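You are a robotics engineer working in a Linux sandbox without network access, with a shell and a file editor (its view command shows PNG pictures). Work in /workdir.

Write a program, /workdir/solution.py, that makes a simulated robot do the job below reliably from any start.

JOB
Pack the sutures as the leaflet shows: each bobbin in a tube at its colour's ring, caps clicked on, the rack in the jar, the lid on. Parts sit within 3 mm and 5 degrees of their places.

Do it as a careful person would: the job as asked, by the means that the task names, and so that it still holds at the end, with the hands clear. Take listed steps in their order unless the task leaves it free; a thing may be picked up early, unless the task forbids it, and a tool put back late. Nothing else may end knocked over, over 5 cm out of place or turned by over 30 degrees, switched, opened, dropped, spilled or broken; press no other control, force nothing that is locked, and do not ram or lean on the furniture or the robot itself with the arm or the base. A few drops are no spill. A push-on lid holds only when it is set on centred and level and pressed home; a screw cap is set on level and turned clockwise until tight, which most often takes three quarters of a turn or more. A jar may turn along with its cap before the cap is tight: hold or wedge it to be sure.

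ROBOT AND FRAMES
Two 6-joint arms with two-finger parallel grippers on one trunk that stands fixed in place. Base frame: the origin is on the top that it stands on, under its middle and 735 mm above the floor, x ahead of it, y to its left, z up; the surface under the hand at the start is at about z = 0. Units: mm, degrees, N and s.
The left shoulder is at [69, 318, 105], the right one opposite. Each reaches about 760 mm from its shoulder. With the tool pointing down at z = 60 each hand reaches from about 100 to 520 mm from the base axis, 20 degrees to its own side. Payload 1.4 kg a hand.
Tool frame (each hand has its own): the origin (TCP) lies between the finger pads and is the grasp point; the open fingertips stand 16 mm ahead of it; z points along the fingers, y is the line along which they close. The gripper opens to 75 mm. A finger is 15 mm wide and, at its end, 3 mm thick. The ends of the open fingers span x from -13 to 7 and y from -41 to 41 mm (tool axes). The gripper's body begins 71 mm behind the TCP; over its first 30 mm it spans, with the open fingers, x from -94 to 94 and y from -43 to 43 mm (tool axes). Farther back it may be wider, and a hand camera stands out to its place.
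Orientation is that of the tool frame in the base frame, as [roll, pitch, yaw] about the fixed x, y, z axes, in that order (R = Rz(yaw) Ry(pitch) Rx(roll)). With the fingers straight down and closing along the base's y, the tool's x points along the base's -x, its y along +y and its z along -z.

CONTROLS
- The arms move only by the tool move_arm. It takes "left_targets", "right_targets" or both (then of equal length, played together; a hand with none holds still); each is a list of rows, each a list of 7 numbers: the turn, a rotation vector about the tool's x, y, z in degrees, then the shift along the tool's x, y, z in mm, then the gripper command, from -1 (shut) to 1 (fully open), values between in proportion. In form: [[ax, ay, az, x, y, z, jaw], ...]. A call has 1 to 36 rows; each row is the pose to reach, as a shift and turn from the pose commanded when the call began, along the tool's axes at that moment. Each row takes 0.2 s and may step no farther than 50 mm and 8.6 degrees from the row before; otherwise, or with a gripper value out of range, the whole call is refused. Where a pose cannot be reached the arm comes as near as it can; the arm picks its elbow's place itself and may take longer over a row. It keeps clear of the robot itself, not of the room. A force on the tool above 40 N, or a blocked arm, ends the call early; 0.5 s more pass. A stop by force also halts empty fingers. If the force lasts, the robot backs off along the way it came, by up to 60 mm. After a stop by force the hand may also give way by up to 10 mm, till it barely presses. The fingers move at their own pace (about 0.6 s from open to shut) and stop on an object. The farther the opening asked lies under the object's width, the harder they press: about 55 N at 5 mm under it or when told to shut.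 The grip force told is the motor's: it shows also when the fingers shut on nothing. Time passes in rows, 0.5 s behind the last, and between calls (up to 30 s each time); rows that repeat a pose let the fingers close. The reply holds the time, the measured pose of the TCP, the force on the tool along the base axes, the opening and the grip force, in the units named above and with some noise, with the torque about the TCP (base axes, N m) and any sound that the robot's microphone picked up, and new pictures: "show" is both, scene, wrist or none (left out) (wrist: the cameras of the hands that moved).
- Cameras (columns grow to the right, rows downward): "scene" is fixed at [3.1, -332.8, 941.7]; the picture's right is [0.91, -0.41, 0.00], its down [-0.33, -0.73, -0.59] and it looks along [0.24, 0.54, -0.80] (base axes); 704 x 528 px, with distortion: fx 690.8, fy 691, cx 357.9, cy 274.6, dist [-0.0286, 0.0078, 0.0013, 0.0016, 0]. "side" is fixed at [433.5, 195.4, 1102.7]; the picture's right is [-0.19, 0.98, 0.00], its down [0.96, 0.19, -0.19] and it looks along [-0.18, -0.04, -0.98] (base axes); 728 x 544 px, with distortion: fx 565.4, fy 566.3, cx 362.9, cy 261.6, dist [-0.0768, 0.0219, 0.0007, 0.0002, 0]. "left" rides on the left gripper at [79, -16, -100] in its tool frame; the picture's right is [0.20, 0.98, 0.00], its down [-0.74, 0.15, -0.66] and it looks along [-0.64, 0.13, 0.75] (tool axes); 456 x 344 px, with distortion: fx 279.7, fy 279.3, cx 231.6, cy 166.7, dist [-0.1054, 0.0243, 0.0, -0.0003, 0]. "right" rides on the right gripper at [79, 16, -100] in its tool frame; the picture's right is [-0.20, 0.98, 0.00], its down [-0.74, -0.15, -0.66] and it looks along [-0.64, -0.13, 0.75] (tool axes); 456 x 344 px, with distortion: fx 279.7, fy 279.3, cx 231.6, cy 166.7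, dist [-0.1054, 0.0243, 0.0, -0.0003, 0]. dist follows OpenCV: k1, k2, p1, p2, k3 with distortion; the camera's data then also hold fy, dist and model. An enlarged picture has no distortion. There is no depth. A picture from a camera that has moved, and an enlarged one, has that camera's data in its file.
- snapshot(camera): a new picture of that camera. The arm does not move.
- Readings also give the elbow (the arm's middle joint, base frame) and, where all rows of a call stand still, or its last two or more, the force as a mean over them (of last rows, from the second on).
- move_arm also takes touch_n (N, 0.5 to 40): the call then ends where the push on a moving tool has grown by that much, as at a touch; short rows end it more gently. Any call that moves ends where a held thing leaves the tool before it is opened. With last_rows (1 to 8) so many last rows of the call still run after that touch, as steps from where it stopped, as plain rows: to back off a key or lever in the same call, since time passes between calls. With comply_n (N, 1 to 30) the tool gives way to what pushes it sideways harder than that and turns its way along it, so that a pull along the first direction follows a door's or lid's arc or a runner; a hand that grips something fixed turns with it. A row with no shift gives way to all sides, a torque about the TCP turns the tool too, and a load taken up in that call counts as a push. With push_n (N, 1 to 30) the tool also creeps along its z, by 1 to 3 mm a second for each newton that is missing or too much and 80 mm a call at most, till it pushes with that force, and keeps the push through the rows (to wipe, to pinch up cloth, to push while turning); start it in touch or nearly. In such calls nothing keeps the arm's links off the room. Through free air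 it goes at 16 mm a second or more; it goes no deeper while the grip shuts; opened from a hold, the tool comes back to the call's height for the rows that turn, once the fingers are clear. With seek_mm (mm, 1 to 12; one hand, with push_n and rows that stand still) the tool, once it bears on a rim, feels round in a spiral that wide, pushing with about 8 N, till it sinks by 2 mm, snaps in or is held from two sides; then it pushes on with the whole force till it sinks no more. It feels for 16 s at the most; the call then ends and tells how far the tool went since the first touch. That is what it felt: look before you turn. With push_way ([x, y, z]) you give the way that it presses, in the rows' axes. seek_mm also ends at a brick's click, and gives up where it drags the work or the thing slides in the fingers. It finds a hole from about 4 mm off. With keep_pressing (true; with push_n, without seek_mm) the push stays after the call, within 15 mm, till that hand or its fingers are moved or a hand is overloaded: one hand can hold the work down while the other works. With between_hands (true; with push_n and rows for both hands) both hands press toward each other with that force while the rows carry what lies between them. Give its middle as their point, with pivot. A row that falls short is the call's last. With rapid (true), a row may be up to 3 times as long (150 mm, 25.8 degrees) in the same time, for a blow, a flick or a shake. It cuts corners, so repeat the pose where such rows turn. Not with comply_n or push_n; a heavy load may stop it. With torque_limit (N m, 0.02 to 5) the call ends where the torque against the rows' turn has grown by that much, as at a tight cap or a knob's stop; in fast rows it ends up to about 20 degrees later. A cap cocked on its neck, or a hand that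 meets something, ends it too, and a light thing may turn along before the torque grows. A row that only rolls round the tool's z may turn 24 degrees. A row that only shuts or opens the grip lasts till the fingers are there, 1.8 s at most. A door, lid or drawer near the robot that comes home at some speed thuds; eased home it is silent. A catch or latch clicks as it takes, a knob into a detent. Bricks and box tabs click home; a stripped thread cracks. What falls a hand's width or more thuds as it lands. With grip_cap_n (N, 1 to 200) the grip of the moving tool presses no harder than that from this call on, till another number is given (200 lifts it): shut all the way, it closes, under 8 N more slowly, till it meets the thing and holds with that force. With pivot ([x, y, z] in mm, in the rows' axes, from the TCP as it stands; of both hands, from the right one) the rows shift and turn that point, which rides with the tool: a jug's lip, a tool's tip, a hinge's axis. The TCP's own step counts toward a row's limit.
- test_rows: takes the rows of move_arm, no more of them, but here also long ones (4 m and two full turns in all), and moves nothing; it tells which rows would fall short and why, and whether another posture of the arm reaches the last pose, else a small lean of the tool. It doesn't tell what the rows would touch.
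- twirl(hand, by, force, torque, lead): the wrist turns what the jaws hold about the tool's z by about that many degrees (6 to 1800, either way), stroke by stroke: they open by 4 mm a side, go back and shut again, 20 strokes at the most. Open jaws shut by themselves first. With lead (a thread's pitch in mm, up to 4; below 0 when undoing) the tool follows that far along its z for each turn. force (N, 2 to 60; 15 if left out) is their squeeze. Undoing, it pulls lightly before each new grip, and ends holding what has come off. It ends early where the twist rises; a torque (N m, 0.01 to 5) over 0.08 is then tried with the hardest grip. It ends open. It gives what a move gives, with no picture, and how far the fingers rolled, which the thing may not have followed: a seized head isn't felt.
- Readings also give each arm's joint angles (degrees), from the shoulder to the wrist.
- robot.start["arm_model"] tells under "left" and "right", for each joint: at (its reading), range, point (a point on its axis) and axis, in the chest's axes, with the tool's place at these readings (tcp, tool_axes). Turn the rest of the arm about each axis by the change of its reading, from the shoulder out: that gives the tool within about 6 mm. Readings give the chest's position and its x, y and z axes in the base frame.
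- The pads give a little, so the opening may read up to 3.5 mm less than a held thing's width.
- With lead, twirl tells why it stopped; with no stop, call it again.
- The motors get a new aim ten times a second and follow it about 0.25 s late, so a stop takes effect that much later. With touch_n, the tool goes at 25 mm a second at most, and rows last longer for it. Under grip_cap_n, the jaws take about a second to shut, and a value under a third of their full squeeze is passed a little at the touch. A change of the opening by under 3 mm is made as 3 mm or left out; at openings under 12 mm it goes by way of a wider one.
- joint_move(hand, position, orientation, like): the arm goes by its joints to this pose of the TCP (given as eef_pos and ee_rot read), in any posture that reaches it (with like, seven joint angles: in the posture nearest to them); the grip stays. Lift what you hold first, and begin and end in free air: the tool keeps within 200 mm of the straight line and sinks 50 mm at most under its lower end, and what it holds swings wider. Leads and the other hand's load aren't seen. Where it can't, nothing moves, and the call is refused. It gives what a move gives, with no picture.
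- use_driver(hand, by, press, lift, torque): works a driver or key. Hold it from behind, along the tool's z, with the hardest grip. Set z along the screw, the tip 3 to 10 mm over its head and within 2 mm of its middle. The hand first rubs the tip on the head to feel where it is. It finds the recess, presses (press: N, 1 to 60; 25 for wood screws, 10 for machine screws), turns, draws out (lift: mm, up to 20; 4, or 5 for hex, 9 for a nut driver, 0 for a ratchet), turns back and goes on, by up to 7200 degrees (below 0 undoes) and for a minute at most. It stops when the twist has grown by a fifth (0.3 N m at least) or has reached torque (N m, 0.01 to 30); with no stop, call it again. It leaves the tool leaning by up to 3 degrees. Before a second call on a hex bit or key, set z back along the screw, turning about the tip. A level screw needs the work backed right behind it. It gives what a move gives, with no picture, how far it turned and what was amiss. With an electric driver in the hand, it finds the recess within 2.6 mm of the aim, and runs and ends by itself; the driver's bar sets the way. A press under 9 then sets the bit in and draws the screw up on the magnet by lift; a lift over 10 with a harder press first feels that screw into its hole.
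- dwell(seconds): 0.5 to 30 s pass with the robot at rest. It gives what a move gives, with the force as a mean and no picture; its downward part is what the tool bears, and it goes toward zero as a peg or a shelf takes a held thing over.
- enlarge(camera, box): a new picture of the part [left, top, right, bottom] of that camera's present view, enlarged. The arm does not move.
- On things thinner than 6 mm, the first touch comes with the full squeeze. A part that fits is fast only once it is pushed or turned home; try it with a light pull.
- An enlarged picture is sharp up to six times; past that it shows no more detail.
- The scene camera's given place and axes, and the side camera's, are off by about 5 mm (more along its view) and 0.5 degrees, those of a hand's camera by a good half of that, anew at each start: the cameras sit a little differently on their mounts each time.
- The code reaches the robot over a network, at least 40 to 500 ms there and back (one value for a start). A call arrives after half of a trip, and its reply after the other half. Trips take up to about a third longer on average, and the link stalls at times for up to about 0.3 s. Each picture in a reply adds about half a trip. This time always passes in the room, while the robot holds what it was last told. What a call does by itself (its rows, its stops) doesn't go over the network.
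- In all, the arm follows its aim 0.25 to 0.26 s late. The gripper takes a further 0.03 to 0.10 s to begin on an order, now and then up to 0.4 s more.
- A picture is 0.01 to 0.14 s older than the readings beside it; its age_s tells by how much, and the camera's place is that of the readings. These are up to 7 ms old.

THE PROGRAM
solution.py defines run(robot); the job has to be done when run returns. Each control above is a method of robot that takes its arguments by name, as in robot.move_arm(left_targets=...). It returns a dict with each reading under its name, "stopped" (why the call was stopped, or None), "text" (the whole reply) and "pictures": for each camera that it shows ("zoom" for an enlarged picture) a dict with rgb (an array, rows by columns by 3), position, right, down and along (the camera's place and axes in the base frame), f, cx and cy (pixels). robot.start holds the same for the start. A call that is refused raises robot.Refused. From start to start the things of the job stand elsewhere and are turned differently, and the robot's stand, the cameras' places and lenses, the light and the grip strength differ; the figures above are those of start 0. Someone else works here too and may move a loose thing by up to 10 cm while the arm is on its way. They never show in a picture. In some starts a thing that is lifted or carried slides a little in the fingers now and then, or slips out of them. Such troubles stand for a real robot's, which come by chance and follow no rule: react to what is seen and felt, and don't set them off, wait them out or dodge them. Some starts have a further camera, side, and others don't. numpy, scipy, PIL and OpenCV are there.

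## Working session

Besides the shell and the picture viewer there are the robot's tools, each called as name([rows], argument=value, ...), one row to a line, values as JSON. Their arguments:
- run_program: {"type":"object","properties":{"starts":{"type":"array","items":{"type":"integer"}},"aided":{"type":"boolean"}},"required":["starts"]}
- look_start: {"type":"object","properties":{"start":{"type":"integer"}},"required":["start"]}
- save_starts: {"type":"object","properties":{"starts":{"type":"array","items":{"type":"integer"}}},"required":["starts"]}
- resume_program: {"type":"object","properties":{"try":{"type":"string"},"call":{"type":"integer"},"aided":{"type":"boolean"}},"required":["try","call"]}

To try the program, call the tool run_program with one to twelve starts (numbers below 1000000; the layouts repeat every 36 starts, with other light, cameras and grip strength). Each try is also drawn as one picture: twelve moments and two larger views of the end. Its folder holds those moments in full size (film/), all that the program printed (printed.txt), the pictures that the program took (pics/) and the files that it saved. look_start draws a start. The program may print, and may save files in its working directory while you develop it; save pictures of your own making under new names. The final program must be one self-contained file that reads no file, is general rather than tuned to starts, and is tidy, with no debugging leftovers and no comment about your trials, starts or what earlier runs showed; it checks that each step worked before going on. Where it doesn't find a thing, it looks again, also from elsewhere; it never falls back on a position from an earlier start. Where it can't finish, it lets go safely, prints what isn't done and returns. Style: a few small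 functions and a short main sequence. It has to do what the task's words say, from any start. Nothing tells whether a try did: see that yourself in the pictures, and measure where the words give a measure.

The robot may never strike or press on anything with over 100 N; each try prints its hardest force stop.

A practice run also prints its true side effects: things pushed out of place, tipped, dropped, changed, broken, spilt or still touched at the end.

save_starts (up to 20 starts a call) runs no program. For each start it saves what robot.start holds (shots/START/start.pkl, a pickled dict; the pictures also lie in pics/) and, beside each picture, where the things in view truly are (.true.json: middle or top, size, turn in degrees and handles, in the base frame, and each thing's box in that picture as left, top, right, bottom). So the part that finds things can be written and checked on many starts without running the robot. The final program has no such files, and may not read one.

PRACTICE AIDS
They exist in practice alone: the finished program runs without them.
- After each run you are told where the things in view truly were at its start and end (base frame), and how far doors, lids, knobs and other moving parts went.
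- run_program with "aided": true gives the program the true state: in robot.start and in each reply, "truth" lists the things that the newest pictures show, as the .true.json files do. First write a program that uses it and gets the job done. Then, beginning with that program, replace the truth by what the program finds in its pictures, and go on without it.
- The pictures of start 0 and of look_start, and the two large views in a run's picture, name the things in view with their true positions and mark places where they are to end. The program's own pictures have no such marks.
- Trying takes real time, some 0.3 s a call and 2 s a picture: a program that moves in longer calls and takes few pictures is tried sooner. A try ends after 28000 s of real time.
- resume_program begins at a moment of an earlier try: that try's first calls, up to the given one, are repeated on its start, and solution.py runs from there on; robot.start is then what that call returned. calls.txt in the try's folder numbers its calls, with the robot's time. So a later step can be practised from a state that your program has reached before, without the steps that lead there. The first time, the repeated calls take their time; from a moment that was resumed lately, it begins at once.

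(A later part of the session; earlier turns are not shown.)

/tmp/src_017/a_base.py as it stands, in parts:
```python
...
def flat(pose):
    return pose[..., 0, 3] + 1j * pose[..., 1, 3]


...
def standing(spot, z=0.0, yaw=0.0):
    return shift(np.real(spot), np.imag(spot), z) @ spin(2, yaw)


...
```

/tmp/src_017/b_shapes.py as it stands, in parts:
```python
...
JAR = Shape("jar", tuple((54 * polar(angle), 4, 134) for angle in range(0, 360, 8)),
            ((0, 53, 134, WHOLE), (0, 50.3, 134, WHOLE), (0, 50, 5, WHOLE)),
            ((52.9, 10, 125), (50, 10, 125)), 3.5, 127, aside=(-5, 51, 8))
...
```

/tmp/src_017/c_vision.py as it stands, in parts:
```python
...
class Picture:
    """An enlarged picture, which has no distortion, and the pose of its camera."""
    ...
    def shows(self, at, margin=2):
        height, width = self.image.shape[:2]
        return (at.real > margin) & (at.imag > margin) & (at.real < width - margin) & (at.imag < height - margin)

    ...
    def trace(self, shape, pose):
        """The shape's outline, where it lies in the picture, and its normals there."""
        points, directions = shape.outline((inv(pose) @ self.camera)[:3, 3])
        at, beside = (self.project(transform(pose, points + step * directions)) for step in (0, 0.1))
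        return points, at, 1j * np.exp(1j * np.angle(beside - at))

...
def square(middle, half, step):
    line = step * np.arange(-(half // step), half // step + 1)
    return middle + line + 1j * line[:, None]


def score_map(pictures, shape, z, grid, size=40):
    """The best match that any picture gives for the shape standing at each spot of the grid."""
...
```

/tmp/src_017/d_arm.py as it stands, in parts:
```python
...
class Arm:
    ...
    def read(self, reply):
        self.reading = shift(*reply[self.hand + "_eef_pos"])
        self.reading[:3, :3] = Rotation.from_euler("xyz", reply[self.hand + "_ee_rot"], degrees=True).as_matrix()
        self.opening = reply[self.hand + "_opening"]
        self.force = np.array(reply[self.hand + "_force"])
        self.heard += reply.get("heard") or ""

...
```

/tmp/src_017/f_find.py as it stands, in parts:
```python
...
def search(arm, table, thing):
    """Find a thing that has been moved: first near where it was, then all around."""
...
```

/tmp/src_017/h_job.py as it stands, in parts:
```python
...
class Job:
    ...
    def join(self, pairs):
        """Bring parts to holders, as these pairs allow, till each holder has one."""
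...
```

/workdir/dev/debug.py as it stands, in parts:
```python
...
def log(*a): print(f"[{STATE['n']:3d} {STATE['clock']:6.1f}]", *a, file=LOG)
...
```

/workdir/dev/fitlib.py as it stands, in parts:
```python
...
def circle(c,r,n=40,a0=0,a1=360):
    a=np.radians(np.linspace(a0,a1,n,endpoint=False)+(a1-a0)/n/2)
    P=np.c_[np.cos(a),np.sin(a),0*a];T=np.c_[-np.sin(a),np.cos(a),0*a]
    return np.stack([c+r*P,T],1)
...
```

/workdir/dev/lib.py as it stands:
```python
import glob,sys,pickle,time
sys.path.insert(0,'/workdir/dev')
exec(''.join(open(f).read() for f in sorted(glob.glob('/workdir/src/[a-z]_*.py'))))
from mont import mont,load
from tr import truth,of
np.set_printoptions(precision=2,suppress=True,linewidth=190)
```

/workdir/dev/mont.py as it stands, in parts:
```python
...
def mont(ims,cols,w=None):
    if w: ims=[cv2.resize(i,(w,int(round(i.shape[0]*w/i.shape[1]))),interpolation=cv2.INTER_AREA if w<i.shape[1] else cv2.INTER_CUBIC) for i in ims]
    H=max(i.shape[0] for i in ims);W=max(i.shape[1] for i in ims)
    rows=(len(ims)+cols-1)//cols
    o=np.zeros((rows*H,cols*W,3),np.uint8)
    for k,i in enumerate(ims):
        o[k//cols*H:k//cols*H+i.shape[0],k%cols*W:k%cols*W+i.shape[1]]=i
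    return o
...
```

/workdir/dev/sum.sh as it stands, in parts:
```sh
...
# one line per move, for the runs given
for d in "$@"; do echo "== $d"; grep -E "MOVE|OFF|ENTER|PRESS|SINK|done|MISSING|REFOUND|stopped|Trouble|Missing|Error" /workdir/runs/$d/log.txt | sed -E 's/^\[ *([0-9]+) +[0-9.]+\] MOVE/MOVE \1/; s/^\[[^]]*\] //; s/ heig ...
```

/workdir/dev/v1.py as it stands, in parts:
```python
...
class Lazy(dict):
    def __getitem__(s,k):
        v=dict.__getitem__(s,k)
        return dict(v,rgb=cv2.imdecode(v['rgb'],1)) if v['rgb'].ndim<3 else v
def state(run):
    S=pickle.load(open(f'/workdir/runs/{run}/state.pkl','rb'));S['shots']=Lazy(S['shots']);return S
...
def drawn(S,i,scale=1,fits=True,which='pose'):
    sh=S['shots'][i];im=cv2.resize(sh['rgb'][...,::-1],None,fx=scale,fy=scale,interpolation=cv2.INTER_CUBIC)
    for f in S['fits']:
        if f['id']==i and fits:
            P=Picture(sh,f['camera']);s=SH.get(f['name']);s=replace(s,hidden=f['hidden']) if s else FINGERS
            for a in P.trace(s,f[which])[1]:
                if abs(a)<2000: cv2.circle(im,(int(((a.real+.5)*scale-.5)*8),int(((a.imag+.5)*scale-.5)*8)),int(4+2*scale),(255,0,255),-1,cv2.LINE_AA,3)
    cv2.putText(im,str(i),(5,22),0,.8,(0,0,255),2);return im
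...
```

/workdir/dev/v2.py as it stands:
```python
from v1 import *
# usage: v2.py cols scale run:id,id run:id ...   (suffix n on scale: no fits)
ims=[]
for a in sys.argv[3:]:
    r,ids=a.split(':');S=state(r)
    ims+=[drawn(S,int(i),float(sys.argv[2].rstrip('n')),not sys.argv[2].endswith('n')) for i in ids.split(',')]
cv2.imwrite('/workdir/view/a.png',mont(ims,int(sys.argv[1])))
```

```bash
cd /workdir; tail -8 runs/017_start5/log.txt | cut -c1-220; echo; grep -A40 "sightings jar" runs/017_start12/log.txt | grep -E "sightings" | cut -c1-160; echo; grep -E "RECOVER|SEATED|HOP|rack to jar" runs/017_start18/log.txt | cut -c14-90 | tr '\n' '|' | sed 's/|MOVE/\nMOVE/g; s/RECOVER the full rack does not sit right/X/g; s/HOP//g' | tr -s ' '
```

```text
[416  887.5] MOVE left cap to tube cost 1.76 tilt 5 az 300 -110 drop 0
[417  890.8]    r  9rows last[ 73.64   2.81 -18.84   1.  ] pos[ 154.7 -161.4  182.1] F[0.  1.1 0.9] open 75.0 gf 0.1  
[418  897.9]    r 32rows last[ 231.94 -150.04  -61.82    1.  ] pos[ 143.4 -444.1  180.9] F[ 0.   0.9 -0.3] open 75.0 gf 0.1  
[419  905.8]    l 36rows last[ 417.75 -389.06 -112.89   -0.03] pos[ 280.1 -153.8  193.4] F[-1.2  1.5 -3.2] open 36.6 gf 0.0  
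[420  907.9]    l 20rows last[ 296.59   39.73 -156.45   -0.03] pos[ 254.6 -102.   210.9] F[ 0.9 -3.3  0.4] open 36.6 gf 0.0  
[421  915.8]    l 36rows last[ 487.99  192.44 -191.78   -0.03] pos[135.9 459.5 214. ] F[-0.3  0.6  1.2] open 36.6 gf 0.1  
[422  916.7]    l  1rows last[ 17.82 -15.6   27.38  -0.03] pos[142.3 446.2 183.3] F[-0.7  0.8  1.5] open 36.6 gf 0.0  
[422  916.7] done; real 1501 cpu 224

[ 94  293.4]  sightings jar pics [30, 32, 34] 26 0.43@625-81j 0.41@619+49j 0.40@-157+19j 0.38@604+561j
[ 96  328.4]  sightings jar pics [96] 1 0.21@572-86j 0.15@644-155j 0.12@542-30j 0.08@692-91j
[ 98  331.5]  sightings jar pics [98] 1 0.16@620+135j 0.15@628+31j 0.12@564+68j 0.11@696+133j
[100  338.1]  sightings jar pics [100] 1 0.16@-244-69j 0.14@-147-42j 0.14@-212+29j 0.09@-155+49j
[103  347.7]  sightings jar pics [103] 1 0.24@647+560j 0.22@574+545j 0.11@538+642j 0.10@679+611j

RECOVER the block of tubes is not where it was
MOVE right full rack to jar cost 1.87 tilt 45 az 70 20 drop 0|SEATED full rack [2.72 1.68 0. ]|X
MOVE right full rack to jar cost 4.45 tilt 30 az 30 30 drop 0| (3.6+1.4j) 5.3| (-0.5+0.4j) 5.9|SEATED full rack [-2.22 0.89 0. ]|X
MOVE right full rack to jar cost 4.2 tilt 25 az 20 20 drop 0| (-2.1+0.8j) 4.8| (0.5-0.7j) 5.4|SEATED full rack [-2.06 -0.87 0. ]|X
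MOVE right full rack to jar cost 4.06 tilt 25 az 20 20 drop 0| (-2.3-1j) 5.0| (0.4+0.4j) 5.7|SEATED full rack [-2.88 0.04 0. ]|X
MOVE right full rack to jar cost 4.11 tilt 25 az 20 20 drop 0| (-2.5-0.8j) 5.1| (-0.6+0.4j) 5.4|SEATED full rack [-3.07 -0.02 0. ]|X
MOVE right full rack to jar cost 4.03 tilt 25 az 20 20 drop 0| (-2.3-0.7j) 5.1| (1.5-1.7j) 5.6| (1.2-1.7j) 5.6| (1.2-0.9j) 5.7| (-0.9-0.3j) 5.4|SEATED full rack [-2.84 -0.01 0. ]|X
MOVE right full rack to jar cost 4.01 tilt 25 az 20 20 drop 0| (-2.6-0.8j) 5.0| (0.2+0.2j) 5.6|SEATED full rack [-2.63 -0.17 0. ]|X
MOVE right full rack to jar cost 4.0 tilt 25 az 20 20 drop 0| (-2.9-0.4j) 4.7| (-0.5+0.6j) 5.2|SEATED full rack [-2.53 0.52 0. ]|
```

```bash
cd /workdir && for s in 15 1 2 4 6 7 13 17 19; do echo "== $s: $(grep -E "RECOVER|SEATED|HOP|rack to jar|to spot" runs/017_start$s/log.txt | sed -E 's/^\[[^]]*\] //; s/RECOVER the full rack does not sit right/X/; s/HOP//; s/MOVE (left|right) full rack to jar cost [0-9.]+ /\1 /; s/ az.*//; s/SEATED full rack/S/' | cut -c1-60 | tr '\n' '|' | tr -s ' ')"; done
```

```text
== 15: RECOVER the bobbin is not where it was|RECOVER the bobbin is not where it was|RECOVER the bobbin is not where it was|right tilt 35|S [1.47 1.16 0. ]|X|right tilt 5| (2.2-1j) 4.9| (0.2+0.1j) 4.3|S [ 0.73 -0.48 0. ]|RECOVER the lid is not where it was|RECOVER the jar is not where it was|RECOVER the jar is not where it was|
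== 1: MOVE left full rack to spot cost 0.5 tilt 20|right tilt 35|S [0.73 0.23 0. ]|
== 2: right tilt 30|S [3.63 1.05 0. ]|X|right tilt 5| (2.9+0.9j) 4.1| (-0-1.8j) 5.0| (0.5+1.8j) 4.5| (-0.1+1.3j) 4.3| (0.5+0.7j) 4.3|S [ 0.81 -0.02 0. ]|
== 4: right tilt 45|S [2.55 0.46 0. ]|X|right tilt 5| (1.2-0.1j) 4.2| (-1.3-1.8j) 4.4| (0.2-0.2j) 4.7|S [1.09 0.13 0. ]|
== 6: right tilt 40|S [ 2.87 -0.47 0. ]|X|right tilt 20| (4.4-1j) 5.6| (-1.8-1.4j) 5.7| (0.3-1.1j) 5.5| (-1.4-0.6j) 5.0| (0.9+0.3j) 4.8|S [0.65 0.5 0. ]|RECOVER stopped in row 27 (right hand): the held thing left |RECOVER the lid is not where it was|
== 7: RECOVER the cap is not where it was|right tilt 35|S [2.51 1.86 0. ]|X|right tilt 15| (2.3+1.9j) 4.8| (-2.1-0j) 4.7| (1.2-0.1j) 5.1| (-0.6-0.9j) 5.0| (1.6+0j) 5.1| (0.4-0.3j) 4.9|S [-0.01 0.27 0. ]|
== 13: RECOVER the cap is not where it was|right tilt 35|S [-0.73 0.46 0. ]|
== 17: right tilt 35|S [3.04 0.27 0. ]|X|right tilt 15| (2-0.2j) 4.3| (-0.8-0.5j) 4.7|S [-1.19 -0.43 0. ]|
== 19: right tilt 40|S [-0.74 0.43 0. ]|
```

```bash
cd /workdir && n=$(grep -n "rack to jar" runs/017_start18/log.txt | sed -n 4p | cut -d: -f1); sed -n "$((n+6)),$((n+36))p" runs/017_start18/log.txt | cut -c1-175 | sed 's/ moved\[[^]]*\]//' | tr -s ' '; echo; grep -B12 -A3 "RECOVER" runs/017_start15/log.txt | grep -E "fit|RECOVER|MOVE " | sed 's/ moved\[[^]]*\]//' | tr -s ' ' | grep -B3 RECOVER | cut -c1-150
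```

```text
[735 1412.9] fit full rack pic735 share 0.57 at[ 532.2 -114.2 5.9] lean[-0.5 0.2] TRUTH-fit[-2.7 0. -0.9] tilt 0
[736 1414.7] r 2rows last[-0.3 -0.43 0.53 -0.2 ] pos[ 525. -118.3 122.6] F[5.9 1.7 2. ] open 30.1 gf 0.2 
[737 1414.7] fit full rack pic737 share 0.59 at[ 532.1 -114.5 5.7] lean[-0.4 0.3] TRUTH-fit[-2.7 0.2 -0.7] tilt 0
[738 1416.8] r 1rows last[ 0. 0. -0. -1.] pos[ 525.6 -118.2 122. ] F[4.3 1.9 3.9] open 15.2 gf 38.8 {'grip_cap_n': 45} 
[739 1416.8] fit full rack pic739 share 0.59 at[ 532.2 -114.4 5.6] lean[-0.5 0.2] TRUTH-fit[-2.7 0.2 -0.6] tilt 0
[740 1418.5] r 2rows last[-0.73 0.14 -0.52 -1. ] pos[ 525.7 -118.3 122. ] F[-1.5 -1.1 0.4] open 15.2 gf 38.9 
[741 1418.5] fit full rack pic741 share 0.58 at[ 532.2 -114.4 5.9] lean[-0.6 0.2] TRUTH-fit[-2.6 0.3 -0.9] tilt 0
[742 1418.5] fit jar pic742 share 0.55 at[ 534.4 -113.4 1. ] lean[-0.5 0.2] TRUTH-fit[-1.8 0.2 -1. ] tilt 0
[742 1418.5] HOP (-2.3-1j) 5.0
[743 1420.6] r 2rows last[-1.51 -0.01 -3.72 -1. ] pos[ 525.4 -118.2 124.3] F[-3.1 -2.2 -3.8] open 15.2 gf 37.7 
[744 1421.9] r 2rows last[-2.77 -0.65 0.98 -1. ] pos[ 527.2 -118.5 125.3] F[4.9 1.4 0.7] open 15.2 gf 38.4 
[745 1423.3] r 3rows last[ 1.73 -0.15 4.15 -1. ] pos[ 527.3 -118.9 122.6] F[2.8 0.5 4.5] open 15.2 gf 38.3 {'touch_n': 10} 
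[745 1423.3] SINK 4.5 5.59 [2.8 0.5 4.5]
[746 1423.3] fit full rack pic746 share 0.56 at[ 531.8 -115.3 6.5] lean[0.2 0.3] TRUTH-fit[-3. 2. -0.5] tilt 1
[746 1423.3] fit full rack pic746 share 0.56 at[ 531.8 -115.3 6.5] lean[0.2 0.3] TRUTH-fit[-3. 2. -0.5] tilt 1
[747 1423.3] fit jar pic747 share 0.54 at[ 534. -114.8 0.8] lean[-0.3 0. ] TRUTH-fit[-2.6 1.8 -0.8] tilt 0
[747 1423.3] HOP (0.4+0.4j) 5.7
[748 1426.3] r 1rows last[ 0. 0. 0. -0.45] pos[ 527.2 -118.7 122.9] F[ 1.3 -0.8 -0.4] open 20.1 gf 0.1 
[749 1428.6] r 7rows last[ -7.54 0.96 -28.08 -0.45] pos[ 524.4 -119.5 150.3] F[ 2.2 -0.6 0.9] open 20.1 gf 0.1 
[750 1428.6] fit full rack pic750 share 0.65 at[ 531.1 -115.1 6.1] lean[-0. 0.4] TRUTH-fit[-2.1 1.7 -1.1] tilt 0
[751 1432.6] r 11rows last[ 71.19 -7.05 -126.14 -0.45] pos[ 424. -168. 240.] F[2.3 0.7 1.6] open 20.1 gf 0.1 
[752 1432.6] fit jar pic752 share 0.56 at[ 536. -115.8 0.9] lean[-0.6 0.1] TRUTH-fit[-4.3 2.7 -0.9] tilt 0
[752 1432.6] fit full rack pic752 share 0.60 at[ 532.8 -115.8 4.9] lean[0.1 0.3] TRUTH-fit[-3.9 2.4 0.1] tilt 0
[752 1432.6] SEATED full rack [-2.88 0.04 0. ]
[752 1432.6] SITS full rack [-3.14 0.06 4.04] [0.11 0.33]
[752 1432.6] RECOVER the full rack does not sit right
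[753 1435.7] r 6rows last[-0.07 -1.66 -0.05 -0.45] pos[ 423.7 -169.8 239.6] F[1.5 0.2 1.2] open 20.1 gf 0.0 
[754 1435.7] fit jar pic754 share 0.58 at[ 536.4 -115.8 0.9] lean[-0.7 0.2] TRUTH-fit[-4.6 2.6 -0.9] tilt 0
[754 1435.7] MOVE right full rack to jar cost 4.11 tilt 25 az 20 20 drop 0
[755 1439.2] r 11rows last[-68.62 -13.21 129.79 -0.2 ] pos[ 523.8 -120.9 150.1] F[-2.8 -0.9 -0.2] open 30.1 gf 0.1 
[756 1439.2] fit full rack pic756 share 0.61 at[ 530.5 -113.9 5.6] lean[0.1 0.4] TRUTH-fit[-1.6 0.4 -0.6] tilt 0

[407 826.6] fit bobbin pic407 share 0.64 at[205.7 485.4 5.4] lean[0.1 0.2] TRUTH-fit[ 0.2 -2.5 -0.4] tilt 0
[411 830.0] fit block of bobbins pic411 share 0.56 at[190.2 426.3 0.7] lean[-0. -0.3] 
[411 830.0] fit bobbin pic411 share 0.32 at[205.7 480. 5.6] lean[-0.4 -0.3] TRUTH-fit[ 0.5 3.2 -0.6] tilt 0
[411 830.0] RECOVER the bobbin is not where it was
--
[417 840.5] fit bobbin pic417 share 0.74 at[205. 484.6 5.9] lean[0.2 0.2] TRUTH-fit[ 0.9 -1.7 -0.9] tilt 0
[419 842.2] fit block of bobbins pic419 share 0.49 at[193.4 438.7 1.2] lean[-0. 0.3] 
[419 842.2] fit bobbin pic419 share 0.23 at[208.2 495.4 5.5] lean[0.6 0.4] TRUTH-fit[ -2.5 -12.6 -0.5] tilt 0
[419 842.2] RECOVER the bobbin is not where it was
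--
[423 851.2] fit bobbin pic423 share 0.33 at[207.2 492. 6. ] lean[0.3 0.3] TRUTH-fit[-1.4 -9.1 -1. ] tilt 0
[425 852.7] fit block of bobbins pic425 share 0.50 at[194.1 443.6 1.3] lean[0.1 0.1] 
[425 852.7] fit bobbin pic425 share 0.23 at[207.4 497.8 5.6] lean[-0.2 0.2] TRUTH-fit[ -1.2 -14.9 -0.6] tilt 0
[425 852.7] RECOVER the bobbin is not where it was
--
[715 1241.7] fit full rack pic715 share 0.64 at[ 401.1 -193.3 4.6] lean[0.8 0.5] TRUTH-fit[1.1 0.7 0.4] tilt 0
[717 1245.8] fit jar pic717 share 0.62 at[ 401.3 -194.2 -0.9] lean[0.1 0.2] TRUTH-fit[0.6 1. 0.9] tilt 0
[717 1245.8] fit full rack pic717 share 0.67 at[ 402.7 -193.2 3.8] lean[0.2 0.3] TRUTH-fit[0. 0.9 1.2] tilt 0
[717 1245.8] RECOVER the full rack does not sit right
--
[742 1282.6] MOVE right lid to jar cost 0.36 tilt 40 az 50 20 drop 0
[744 1286.4] fit jar pic744 share 0.73 at[ 401.9 -194.1 -0.8] lean[0.2 0.4] TRUTH-fit[-0.1 0.6 0.8] tilt 0
[746 1292.8] fit lid pic746 share 0.17 at[440.8 187.2 0.6] lean[-0.2 0.1] TRUTH-fit[-11.7 81.8 -0.6] tilt 0
[746 1292.8] RECOVER the lid is not where it was
--
[756 1321.1] fit lid pic756 share 0.93 at[429.3 268.6 0.6] lean[-0.1 0. ] TRUTH-fit[-0.3 0.4 -0.6] tilt 0
[756 1321.1] MOVE left lid to jar cost 0.73 tilt 50 az 360 -60 drop 0
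[758 1327.3] fit jar pic758 share 0.33 at[ 412.8 -205.8 0.9] lean[-0. -0.2] TRUTH-fit[-10.8 13.1 -0.9] tilt 0
[758 1327.3] RECOVER the jar is not where it was
[762 1346.4] fit jar pic762 share 0.62 at[ 401.3 -192.9 -0.6] lean[-0. 0.1] TRUTH-fit[ 0.8 -0.2 0.6] tilt 0
[762 1346.4] MOVE left lid to jar cost 0.7 tilt 45 az 360 -60 drop 0
[767 1364.4] fit jar pic767 share 0.32 at[ 415.6 -203.6 0.2] lean[0.2 0.1] TRUTH-fit[-13.8 10.5 -0.2] tilt 0
[767 1364.4] RECOVER the jar is not where it was
```

```bash
cd /workdir/dev && cat > w4.py <<'EOF'
# the sweep pictures that hold the jar, and the jar's match at its true place
from v1 import *
import re
def sweep_pics(run):
    S=state(run);L=open(f'/workdir/runs/{run}/log.txt').read()
    m=re.search(r'sightings block of bobbins pics \[(\d+).*?\] (\d+)',L);a,n=int(m[1]),int(m[2])
    ids=[i for i in S['cams'] if i and i>=a][:n]
    return S,[Picture(S['shots'][i],S['cams'][i]) for i in ids],L
if __name__=='__main__':
  for run in sys.argv[1:]:
    S,P,L=sweep_pics(run)
    j=next(t['centre'] for i in S['shots'] for t in dict.__getitem__(S['shots'],i)['truth'] or [] if t['name']=='soaking jar');j=complex(*j[:2])
    res=[];ims=[]
    for p in P:
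        vis=p.shows(p.trace(JAR,standing(j))[1]).mean()
        if vis>0.2:
            g=square(j,12,1.5);s=score_map([p],JAR,0,g);res.append(f"{p.shot['id']}:{s.max():.2f}({vis:.1f})")
            im=p.shot['rgb'][...,::-1].copy()
            for a in p.trace(JAR,standing(g.flat[s.argmax()]))[1][::4]: cv2.circle(im,(int(a.real),int(a.imag)),1,(255,0,255),-1)
            ims.append(im)
    print(run[4:],' '.join(res),'|',[x.split('] ')[-1].split()[1] for x in re.findall(r'sightings jar.*',L)[:2]])
  cv2.imwrite('/workdir/view/a.png',mont(ims[:3]+[drawn(S,96)],4))
EOF
python w4.py 017_start{15,1,2,4,5,6,7,13,17,18,19} 016_start{9,14,24,29,30,11,16} 017_start12; grep -A60 "^\[767" ../runs/017_start15/log.txt | grep -E "fit jar|MOVE |OFF|ENTER|SINK|SITS" | sed 's/ moved\[[^]]*\]//' | tr -s ' ' | cut -c1-130
```

```text
start15 32:0.20(1.0) 36:0.37(1.0) 38:0.38(1.0) 40:0.59(1.0) 42:0.31(1.0) 44:0.49(1.0) 46:0.50(1.0) 48:0.02(1.0) 52:0.00(0.3) 54:0.19(0.7) | ['0.58@406-194j', '0.65@405-195j']
start1 35:0.00(0.4) 37:0.24(1.0) 39:0.31(1.0) 41:0.54(1.0) 43:0.56(1.0) 45:0.27(1.0) 47:0.30(0.6) 49:0.37(0.9) 51:0.29(0.9) | ['0.57@476-125j', '0.66@475-124j']
start2 37:0.39(0.6) 39:0.13(1.0) 41:0.49(1.0) 43:0.10(1.0) 45:0.60(1.0) 47:0.59(1.0) 49:0.18(1.0) 51:0.00(0.2) 53:0.16(0.5) 55:0.03(1.0) | ['0.60@458-183j', '0.62@459-189j']
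start4 32:0.12(1.0) 36:0.26(0.7) 38:0.13(1.0) 40:0.22(1.0) 42:0.38(1.0) 44:0.29(1.0) 46:0.13(1.0) 50:0.15(0.5) 52:0.04(1.0) | ['0.42@664-138j', '0.17@576-94j']
start5 37:0.44(1.0) 39:0.16(1.0) 41:0.52(1.0) 43:0.24(1.0) 45:0.60(1.0) 47:0.62(1.0) 49:0.11(1.0) 53:0.00(0.2) 55:0.20(1.0) | ['0.62@462-234j', '0.71@460-240j']
start6 37:0.29(0.6) 39:0.16(1.0) 41:0.29(1.0) 43:0.17(1.0) 45:0.40(1.0) 47:0.46(1.0) 49:0.06(1.0) 51:0.00(0.3) 53:0.13(0.7) 55:0.14(1.0) | ['0.46@-177-209j', '0.15@-136-296j']
start7 37:0.40(0.6) 39:0.05(1.0) 41:0.63(1.0) 43:0.22(1.0) 45:0.59(1.0) 47:0.66(1.0) 49:0.16(1.0) 51:0.00(0.4) 53:0.23(0.6) 55:0.03(1.0) | ['0.67@445-141j', '0.74@443-143j']
start13 33:0.16(1.0) 37:0.38(0.6) 39:0.23(1.0) 41:0.64(1.0) 43:0.31(1.0) 45:0.60(1.0) 47:0.60(1.0) 49:0.10(1.0) 51:0.00(0.4) 53:0.32(0.6) 55:0.37(0.7) | ['0.65@441-146j', '0.62@442-148j']
start17 31:0.18(1.0) 37:0.34(0.8) 39:0.12(1.0) 41:0.48(1.0) 43:0.18(1.0) 45:0.48(1.0) 47:0.56(1.0) 49:0.09(1.0) 53:0.14(0.5) 55:0.08(1.0) | ['0.55@473-226j', '0.62@469-228j']
start18 32:0.19(1.0) 38:0.09(1.0) 40:0.00(0.4) 42:0.04(1.0) 44:0.36(1.0) 46:0.51(1.0) 48:0.49(1.0) 50:0.38(0.9) 52:0.28(1.0) 54:0.12(1.0) | ['0.51@536-120j', '0.52@533-121j']
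start19 51:0.06(1.0) 55:0.00(0.3) 57:0.15(1.0) 59:0.33(0.6) 61:0.24(1.0) 63:0.53(1.0) 65:0.56(1.0) 67:0.31(1.0) 69:0.23(0.6) 71:0.24(1.0) 73:0.12(1.0) | ['0.56@493-125j', '0.52@491-128j']
start9 37:0.35(0.5) 39:0.17(1.0) 41:0.50(0.8) 43:0.31(1.0) 45:0.52(1.0) 47:0.56(1.0) 49:0.14(1.0) 51:0.18(0.4) 53:0.22(0.7) 55:0.28(0.8) | ['0.55@447-136j', '0.62@445-138j']
start14 40:0.21(0.4) 42:0.30(0.7) 44:0.00(1.0) 46:0.66(1.0) 48:0.50(1.0) 50:0.62(1.0) 52:0.74(1.0) 54:0.09(1.0) 56:0.35(1.0) 60:0.42(1.0) | ['0.75@721-307j', '0.81@722-310j']
start24 41:0.27(1.0) 43:0.00(0.2) 45:0.45(0.8) 47:0.35(1.0) 49:0.80(1.0) 51:0.63(1.0) 53:0.62(1.0) 55:0.70(1.0) 57:0.17(1.0) 59:0.40(0.6) 63:0.43(0.7) | ['0.76@582-330j', '0.74@583-329j']
start29 38:0.10(1.0) 40:0.00(0.3) 42:0.13(1.0) 44:0.65(1.0) 46:0.67(1.0) 48:0.53(1.0) 50:0.63(1.0) 52:0.28(1.0) 54:0.09(1.0) | ['0.68@519-83j', '0.69@519-83j']
start30 36:0.00(0.3) 38:0.23(0.5) 40:0.21(1.0) 42:0.48(1.0) 44:0.57(1.0) 46:0.56(1.0) 48:0.57(1.0) 50:0.09(1.0) 52:0.44(1.0) 56:0.37(0.9) | ['0.57@626-290j', '0.60@629-290j']
start11 38:0.34(0.6) 40:0.13(1.0) 42:0.63(1.0) 44:0.20(1.0) 46:0.58(1.0) 48:0.70(1.0) 50:0.07(1.0) 52:0.00(0.4) 54:0.25(0.6) 56:0.15(0.7) | ['0.68@470-171j', '0.73@469-172j']
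start16 30:0.39(0.9) 36:0.40(0.8) 38:0.16(1.0) 40:0.48(1.0) 42:0.30(1.0) 44:0.61(1.0) 46:0.60(1.0) 48:0.09(1.0) 52:0.16(0.5) 54:0.14(1.0) | ['0.61@463-212j', '0.57@462-215j']
start12 38:0.03(1.0) 40:0.26(0.5) 42:0.19(1.0) 44:0.34(1.0) 46:0.33(1.0) 48:0.30(1.0) 50:0.12(0.6) 52:0.18(1.0) 54:0.10(1.0) | ['0.43@625-81j', '0.21@572-86j']
[767 1364.4] fit jar pic767 share 0.32 at[ 415.6 -203.6 0.2] lean[0.2 0.1] TRUTH-fit[-13.8 10.5 -0.2] tilt 0
[771 1383.3] fit jar pic771 share 0.62 at[ 400.8 -193.4 -0.6] lean[0.1 0.2] TRUTH-fit[1. 0.2 0.6] tilt 0
[771 1383.3] MOVE left lid to jar cost 0.72 tilt 45 az 360 -60 drop 0
[776 1401.4] fit jar pic776 share 0.32 at[ 413.9 -203.3 0.5] lean[0.8 0.2] TRUTH-fit[-12.9 10. -0.5] tilt 0
[789 1424.8] fit jar pic789 share 0.40 at[ 402.4 -194. 2.5] lean[-0. 0.1] TRUTH-fit[-0.4 0.9 -2.5] tilt 0
[795 1432.9] OFF 0.73 height -2.35
[796 1435.3] ENTER -4.94 [-0.9 1. -3. ]
[797 1436.4] SINK 125.5 128.57 [-2.5 3.2 -3.8]
[803 1443.5] SITS lid [ 0.88 -0.69 126.39] [-0.16 0.54]
```

View /workdir/view/a.png

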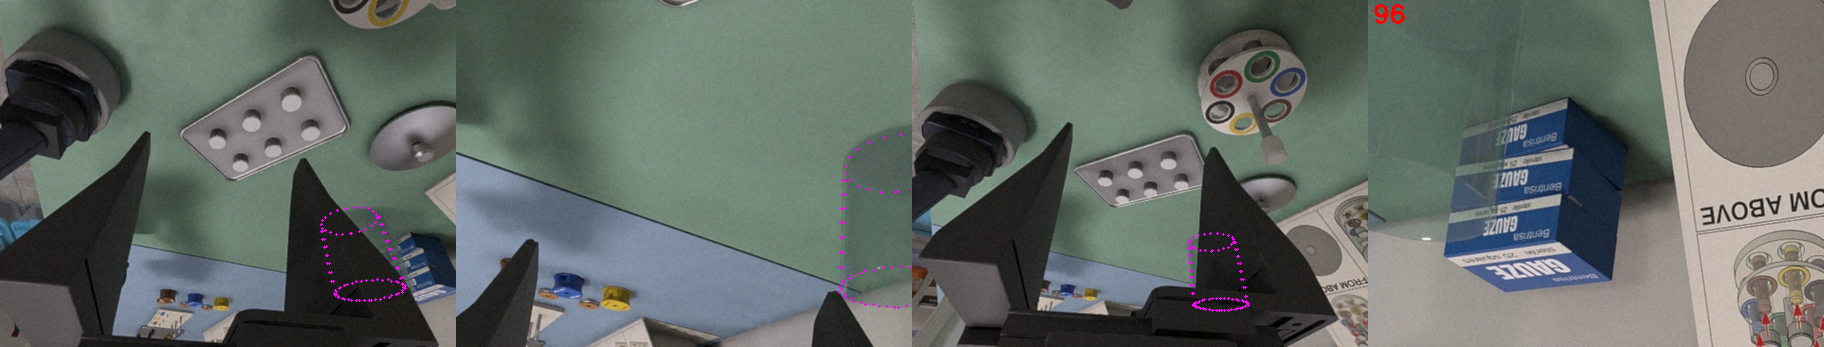

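```bash
cd /workdir/dev && python v2.py 4 0.8 017_start15:758,789,419,425 && cat > w5.py <<'EOF'
# jar detection in the sweeps: variants
from w4 import *
from multiprocessing import Pool
def renorm(p,sig,k):
    im=cv2.GaussianBlur(np.sqrt(128*p.shot['rgb'].astype(np.float32)),(0,0),sig)
    t=((cv2.Sobel(im,-1,1,0)+1j*cv2.Sobel(im,-1,0,1))**2).sum(2)/64
    g=max(k*np.median(abs(t)),0.02)
    p.normals=np.float32(np.dstack([t.real,t.imag])/(abs(t)+g)[...,None])
def one(run):
    S,P,L=sweep_pics(run)
    j=next(t['centre'] for i in S['shots'] for t in dict.__getitem__(S['shots'],i)['truth'] or [] if t['name']=='soaking jar');j=complex(*j[:2])
    grid=square(j-100+150j,420,3.0);near=abs(grid-j)<20;far=abs(grid-j)>60;out=[]
    for var in (None,(0.7,1),(1.2,2),(1.2,6)):
        if var:
            for p in P: renorm(p,*var)
        M=np.array([maximum_filter(score_map([p],JAR,0,grid),3) for p in P]);M.sort(0)
        for k in (1,2,3):
            s=M[-k:].mean(0);out.append((s[near].max(),s[far].max()))
    return out
if __name__=='__main__':
    runs=sys.argv[1:]
    with Pool(2) as pool: R=np.array(pool.map(one,runs))
    for r,x in zip(runs,R): print(r[4:].ljust(8),' '.join(f'{a:.2f}/{b:.2f}'+(' |' if i%3==2 else '') for i,(a,b) in enumerate(x)))
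EOF
timeout 570 python w5.py 017_start{12,4,6,18,19,17} 016_start9 016_start30
```

```text
(no output)
```

View /workdir/view/a.png

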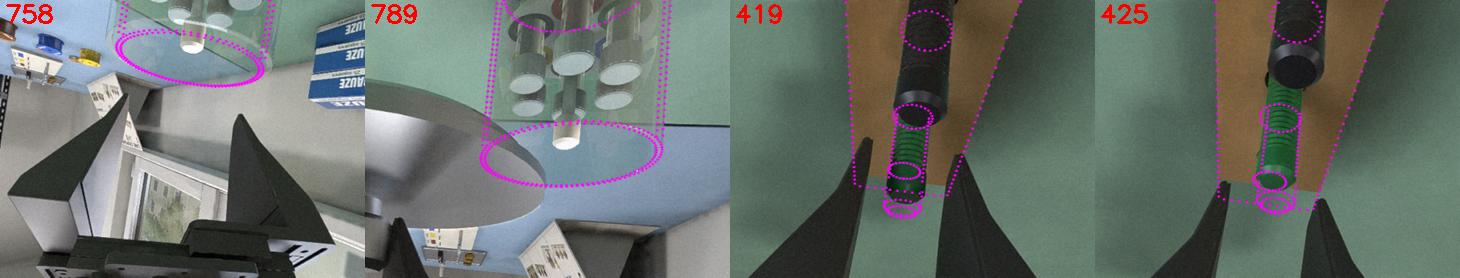

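```bash
cd /workdir/dev && python - <<'EOF'
s=open('w5.py').read()
s=s[:s.index("if __name__")]+'''if __name__=='__main__':
    for r in sys.argv[1:]:
        x=one(r);print(r[4:].ljust(8),' '.join(f'{a:.2f}/{b:.2f}'+(' |' if i%3==2 else '') for i,(a,b) in enumerate(x)),flush=True)
'''
open('w5.py','w').write(s.replace('from multiprocessing import Pool\n',''))
EOF
pkill -f w5.py; export OMP_NUM_THREADS=1 OPENBLAS_NUM_THREADS=1; (timeout 500 python w5.py 017_start{12,4,6,18} > /tmp/a.txt & timeout 500 python w5.py 017_start{19,17} 016_start9 016_start30 > /tmp/b.txt; wait); cat /tmp/a.txt /tmp/b.txt
```

```text
start12  0.34/0.43 0.33/0.34 0.31/0.29 | 0.42/0.48 0.41/0.37 0.38/0.32 | 0.43/0.48 0.43/0.39 0.40/0.34 | 0.35/0.42 0.34/0.36 0.32/0.31 |
start4   0.37/0.42 0.33/0.31 0.30/0.27 | 0.48/0.46 0.44/0.33 0.40/0.30 | 0.51/0.48 0.47/0.36 0.43/0.31 | 0.39/0.44 0.36/0.34 0.32/0.28 |
start6   0.45/0.40 0.42/0.31 0.38/0.28 | 0.54/0.43 0.51/0.35 0.45/0.31 | 0.52/0.44 0.50/0.36 0.44/0.31 | 0.43/0.40 0.41/0.33 0.36/0.28 |
start18  0.50/0.47 0.49/0.38 0.45/0.31 | 0.56/0.49 0.55/0.42 0.51/0.34 | 0.54/0.46 0.52/0.40 0.48/0.33 | 0.49/0.42 0.45/0.36 0.41/0.30 |
start19  0.52/0.45 0.52/0.37 0.44/0.33 | 0.57/0.49 0.57/0.40 0.50/0.36 | 0.57/0.49 0.54/0.39 0.47/0.36 | 0.50/0.43 0.47/0.36 0.41/0.32 |
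start17  0.54/0.39 0.50/0.31 0.49/0.27 | 0.61/0.42 0.57/0.34 0.55/0.29 | 0.54/0.42 0.51/0.36 0.48/0.32 | 0.47/0.40 0.43/0.33 0.41/0.29 |
start9   0.54/0.46 0.53/0.36 0.51/0.35 | 0.59/0.49 0.58/0.38 0.56/0.37 | 0.58/0.48 0.56/0.38 0.53/0.35 | 0.53/0.42 0.50/0.33 0.48/0.30 |
start30  0.56/0.39 0.56/0.36 0.56/0.32 | 0.65/0.43 0.64/0.39 0.64/0.35 | 0.69/0.45 0.65/0.42 0.64/0.36 | 0.59/0.41 0.57/0.38 0.56/0.34 |
```

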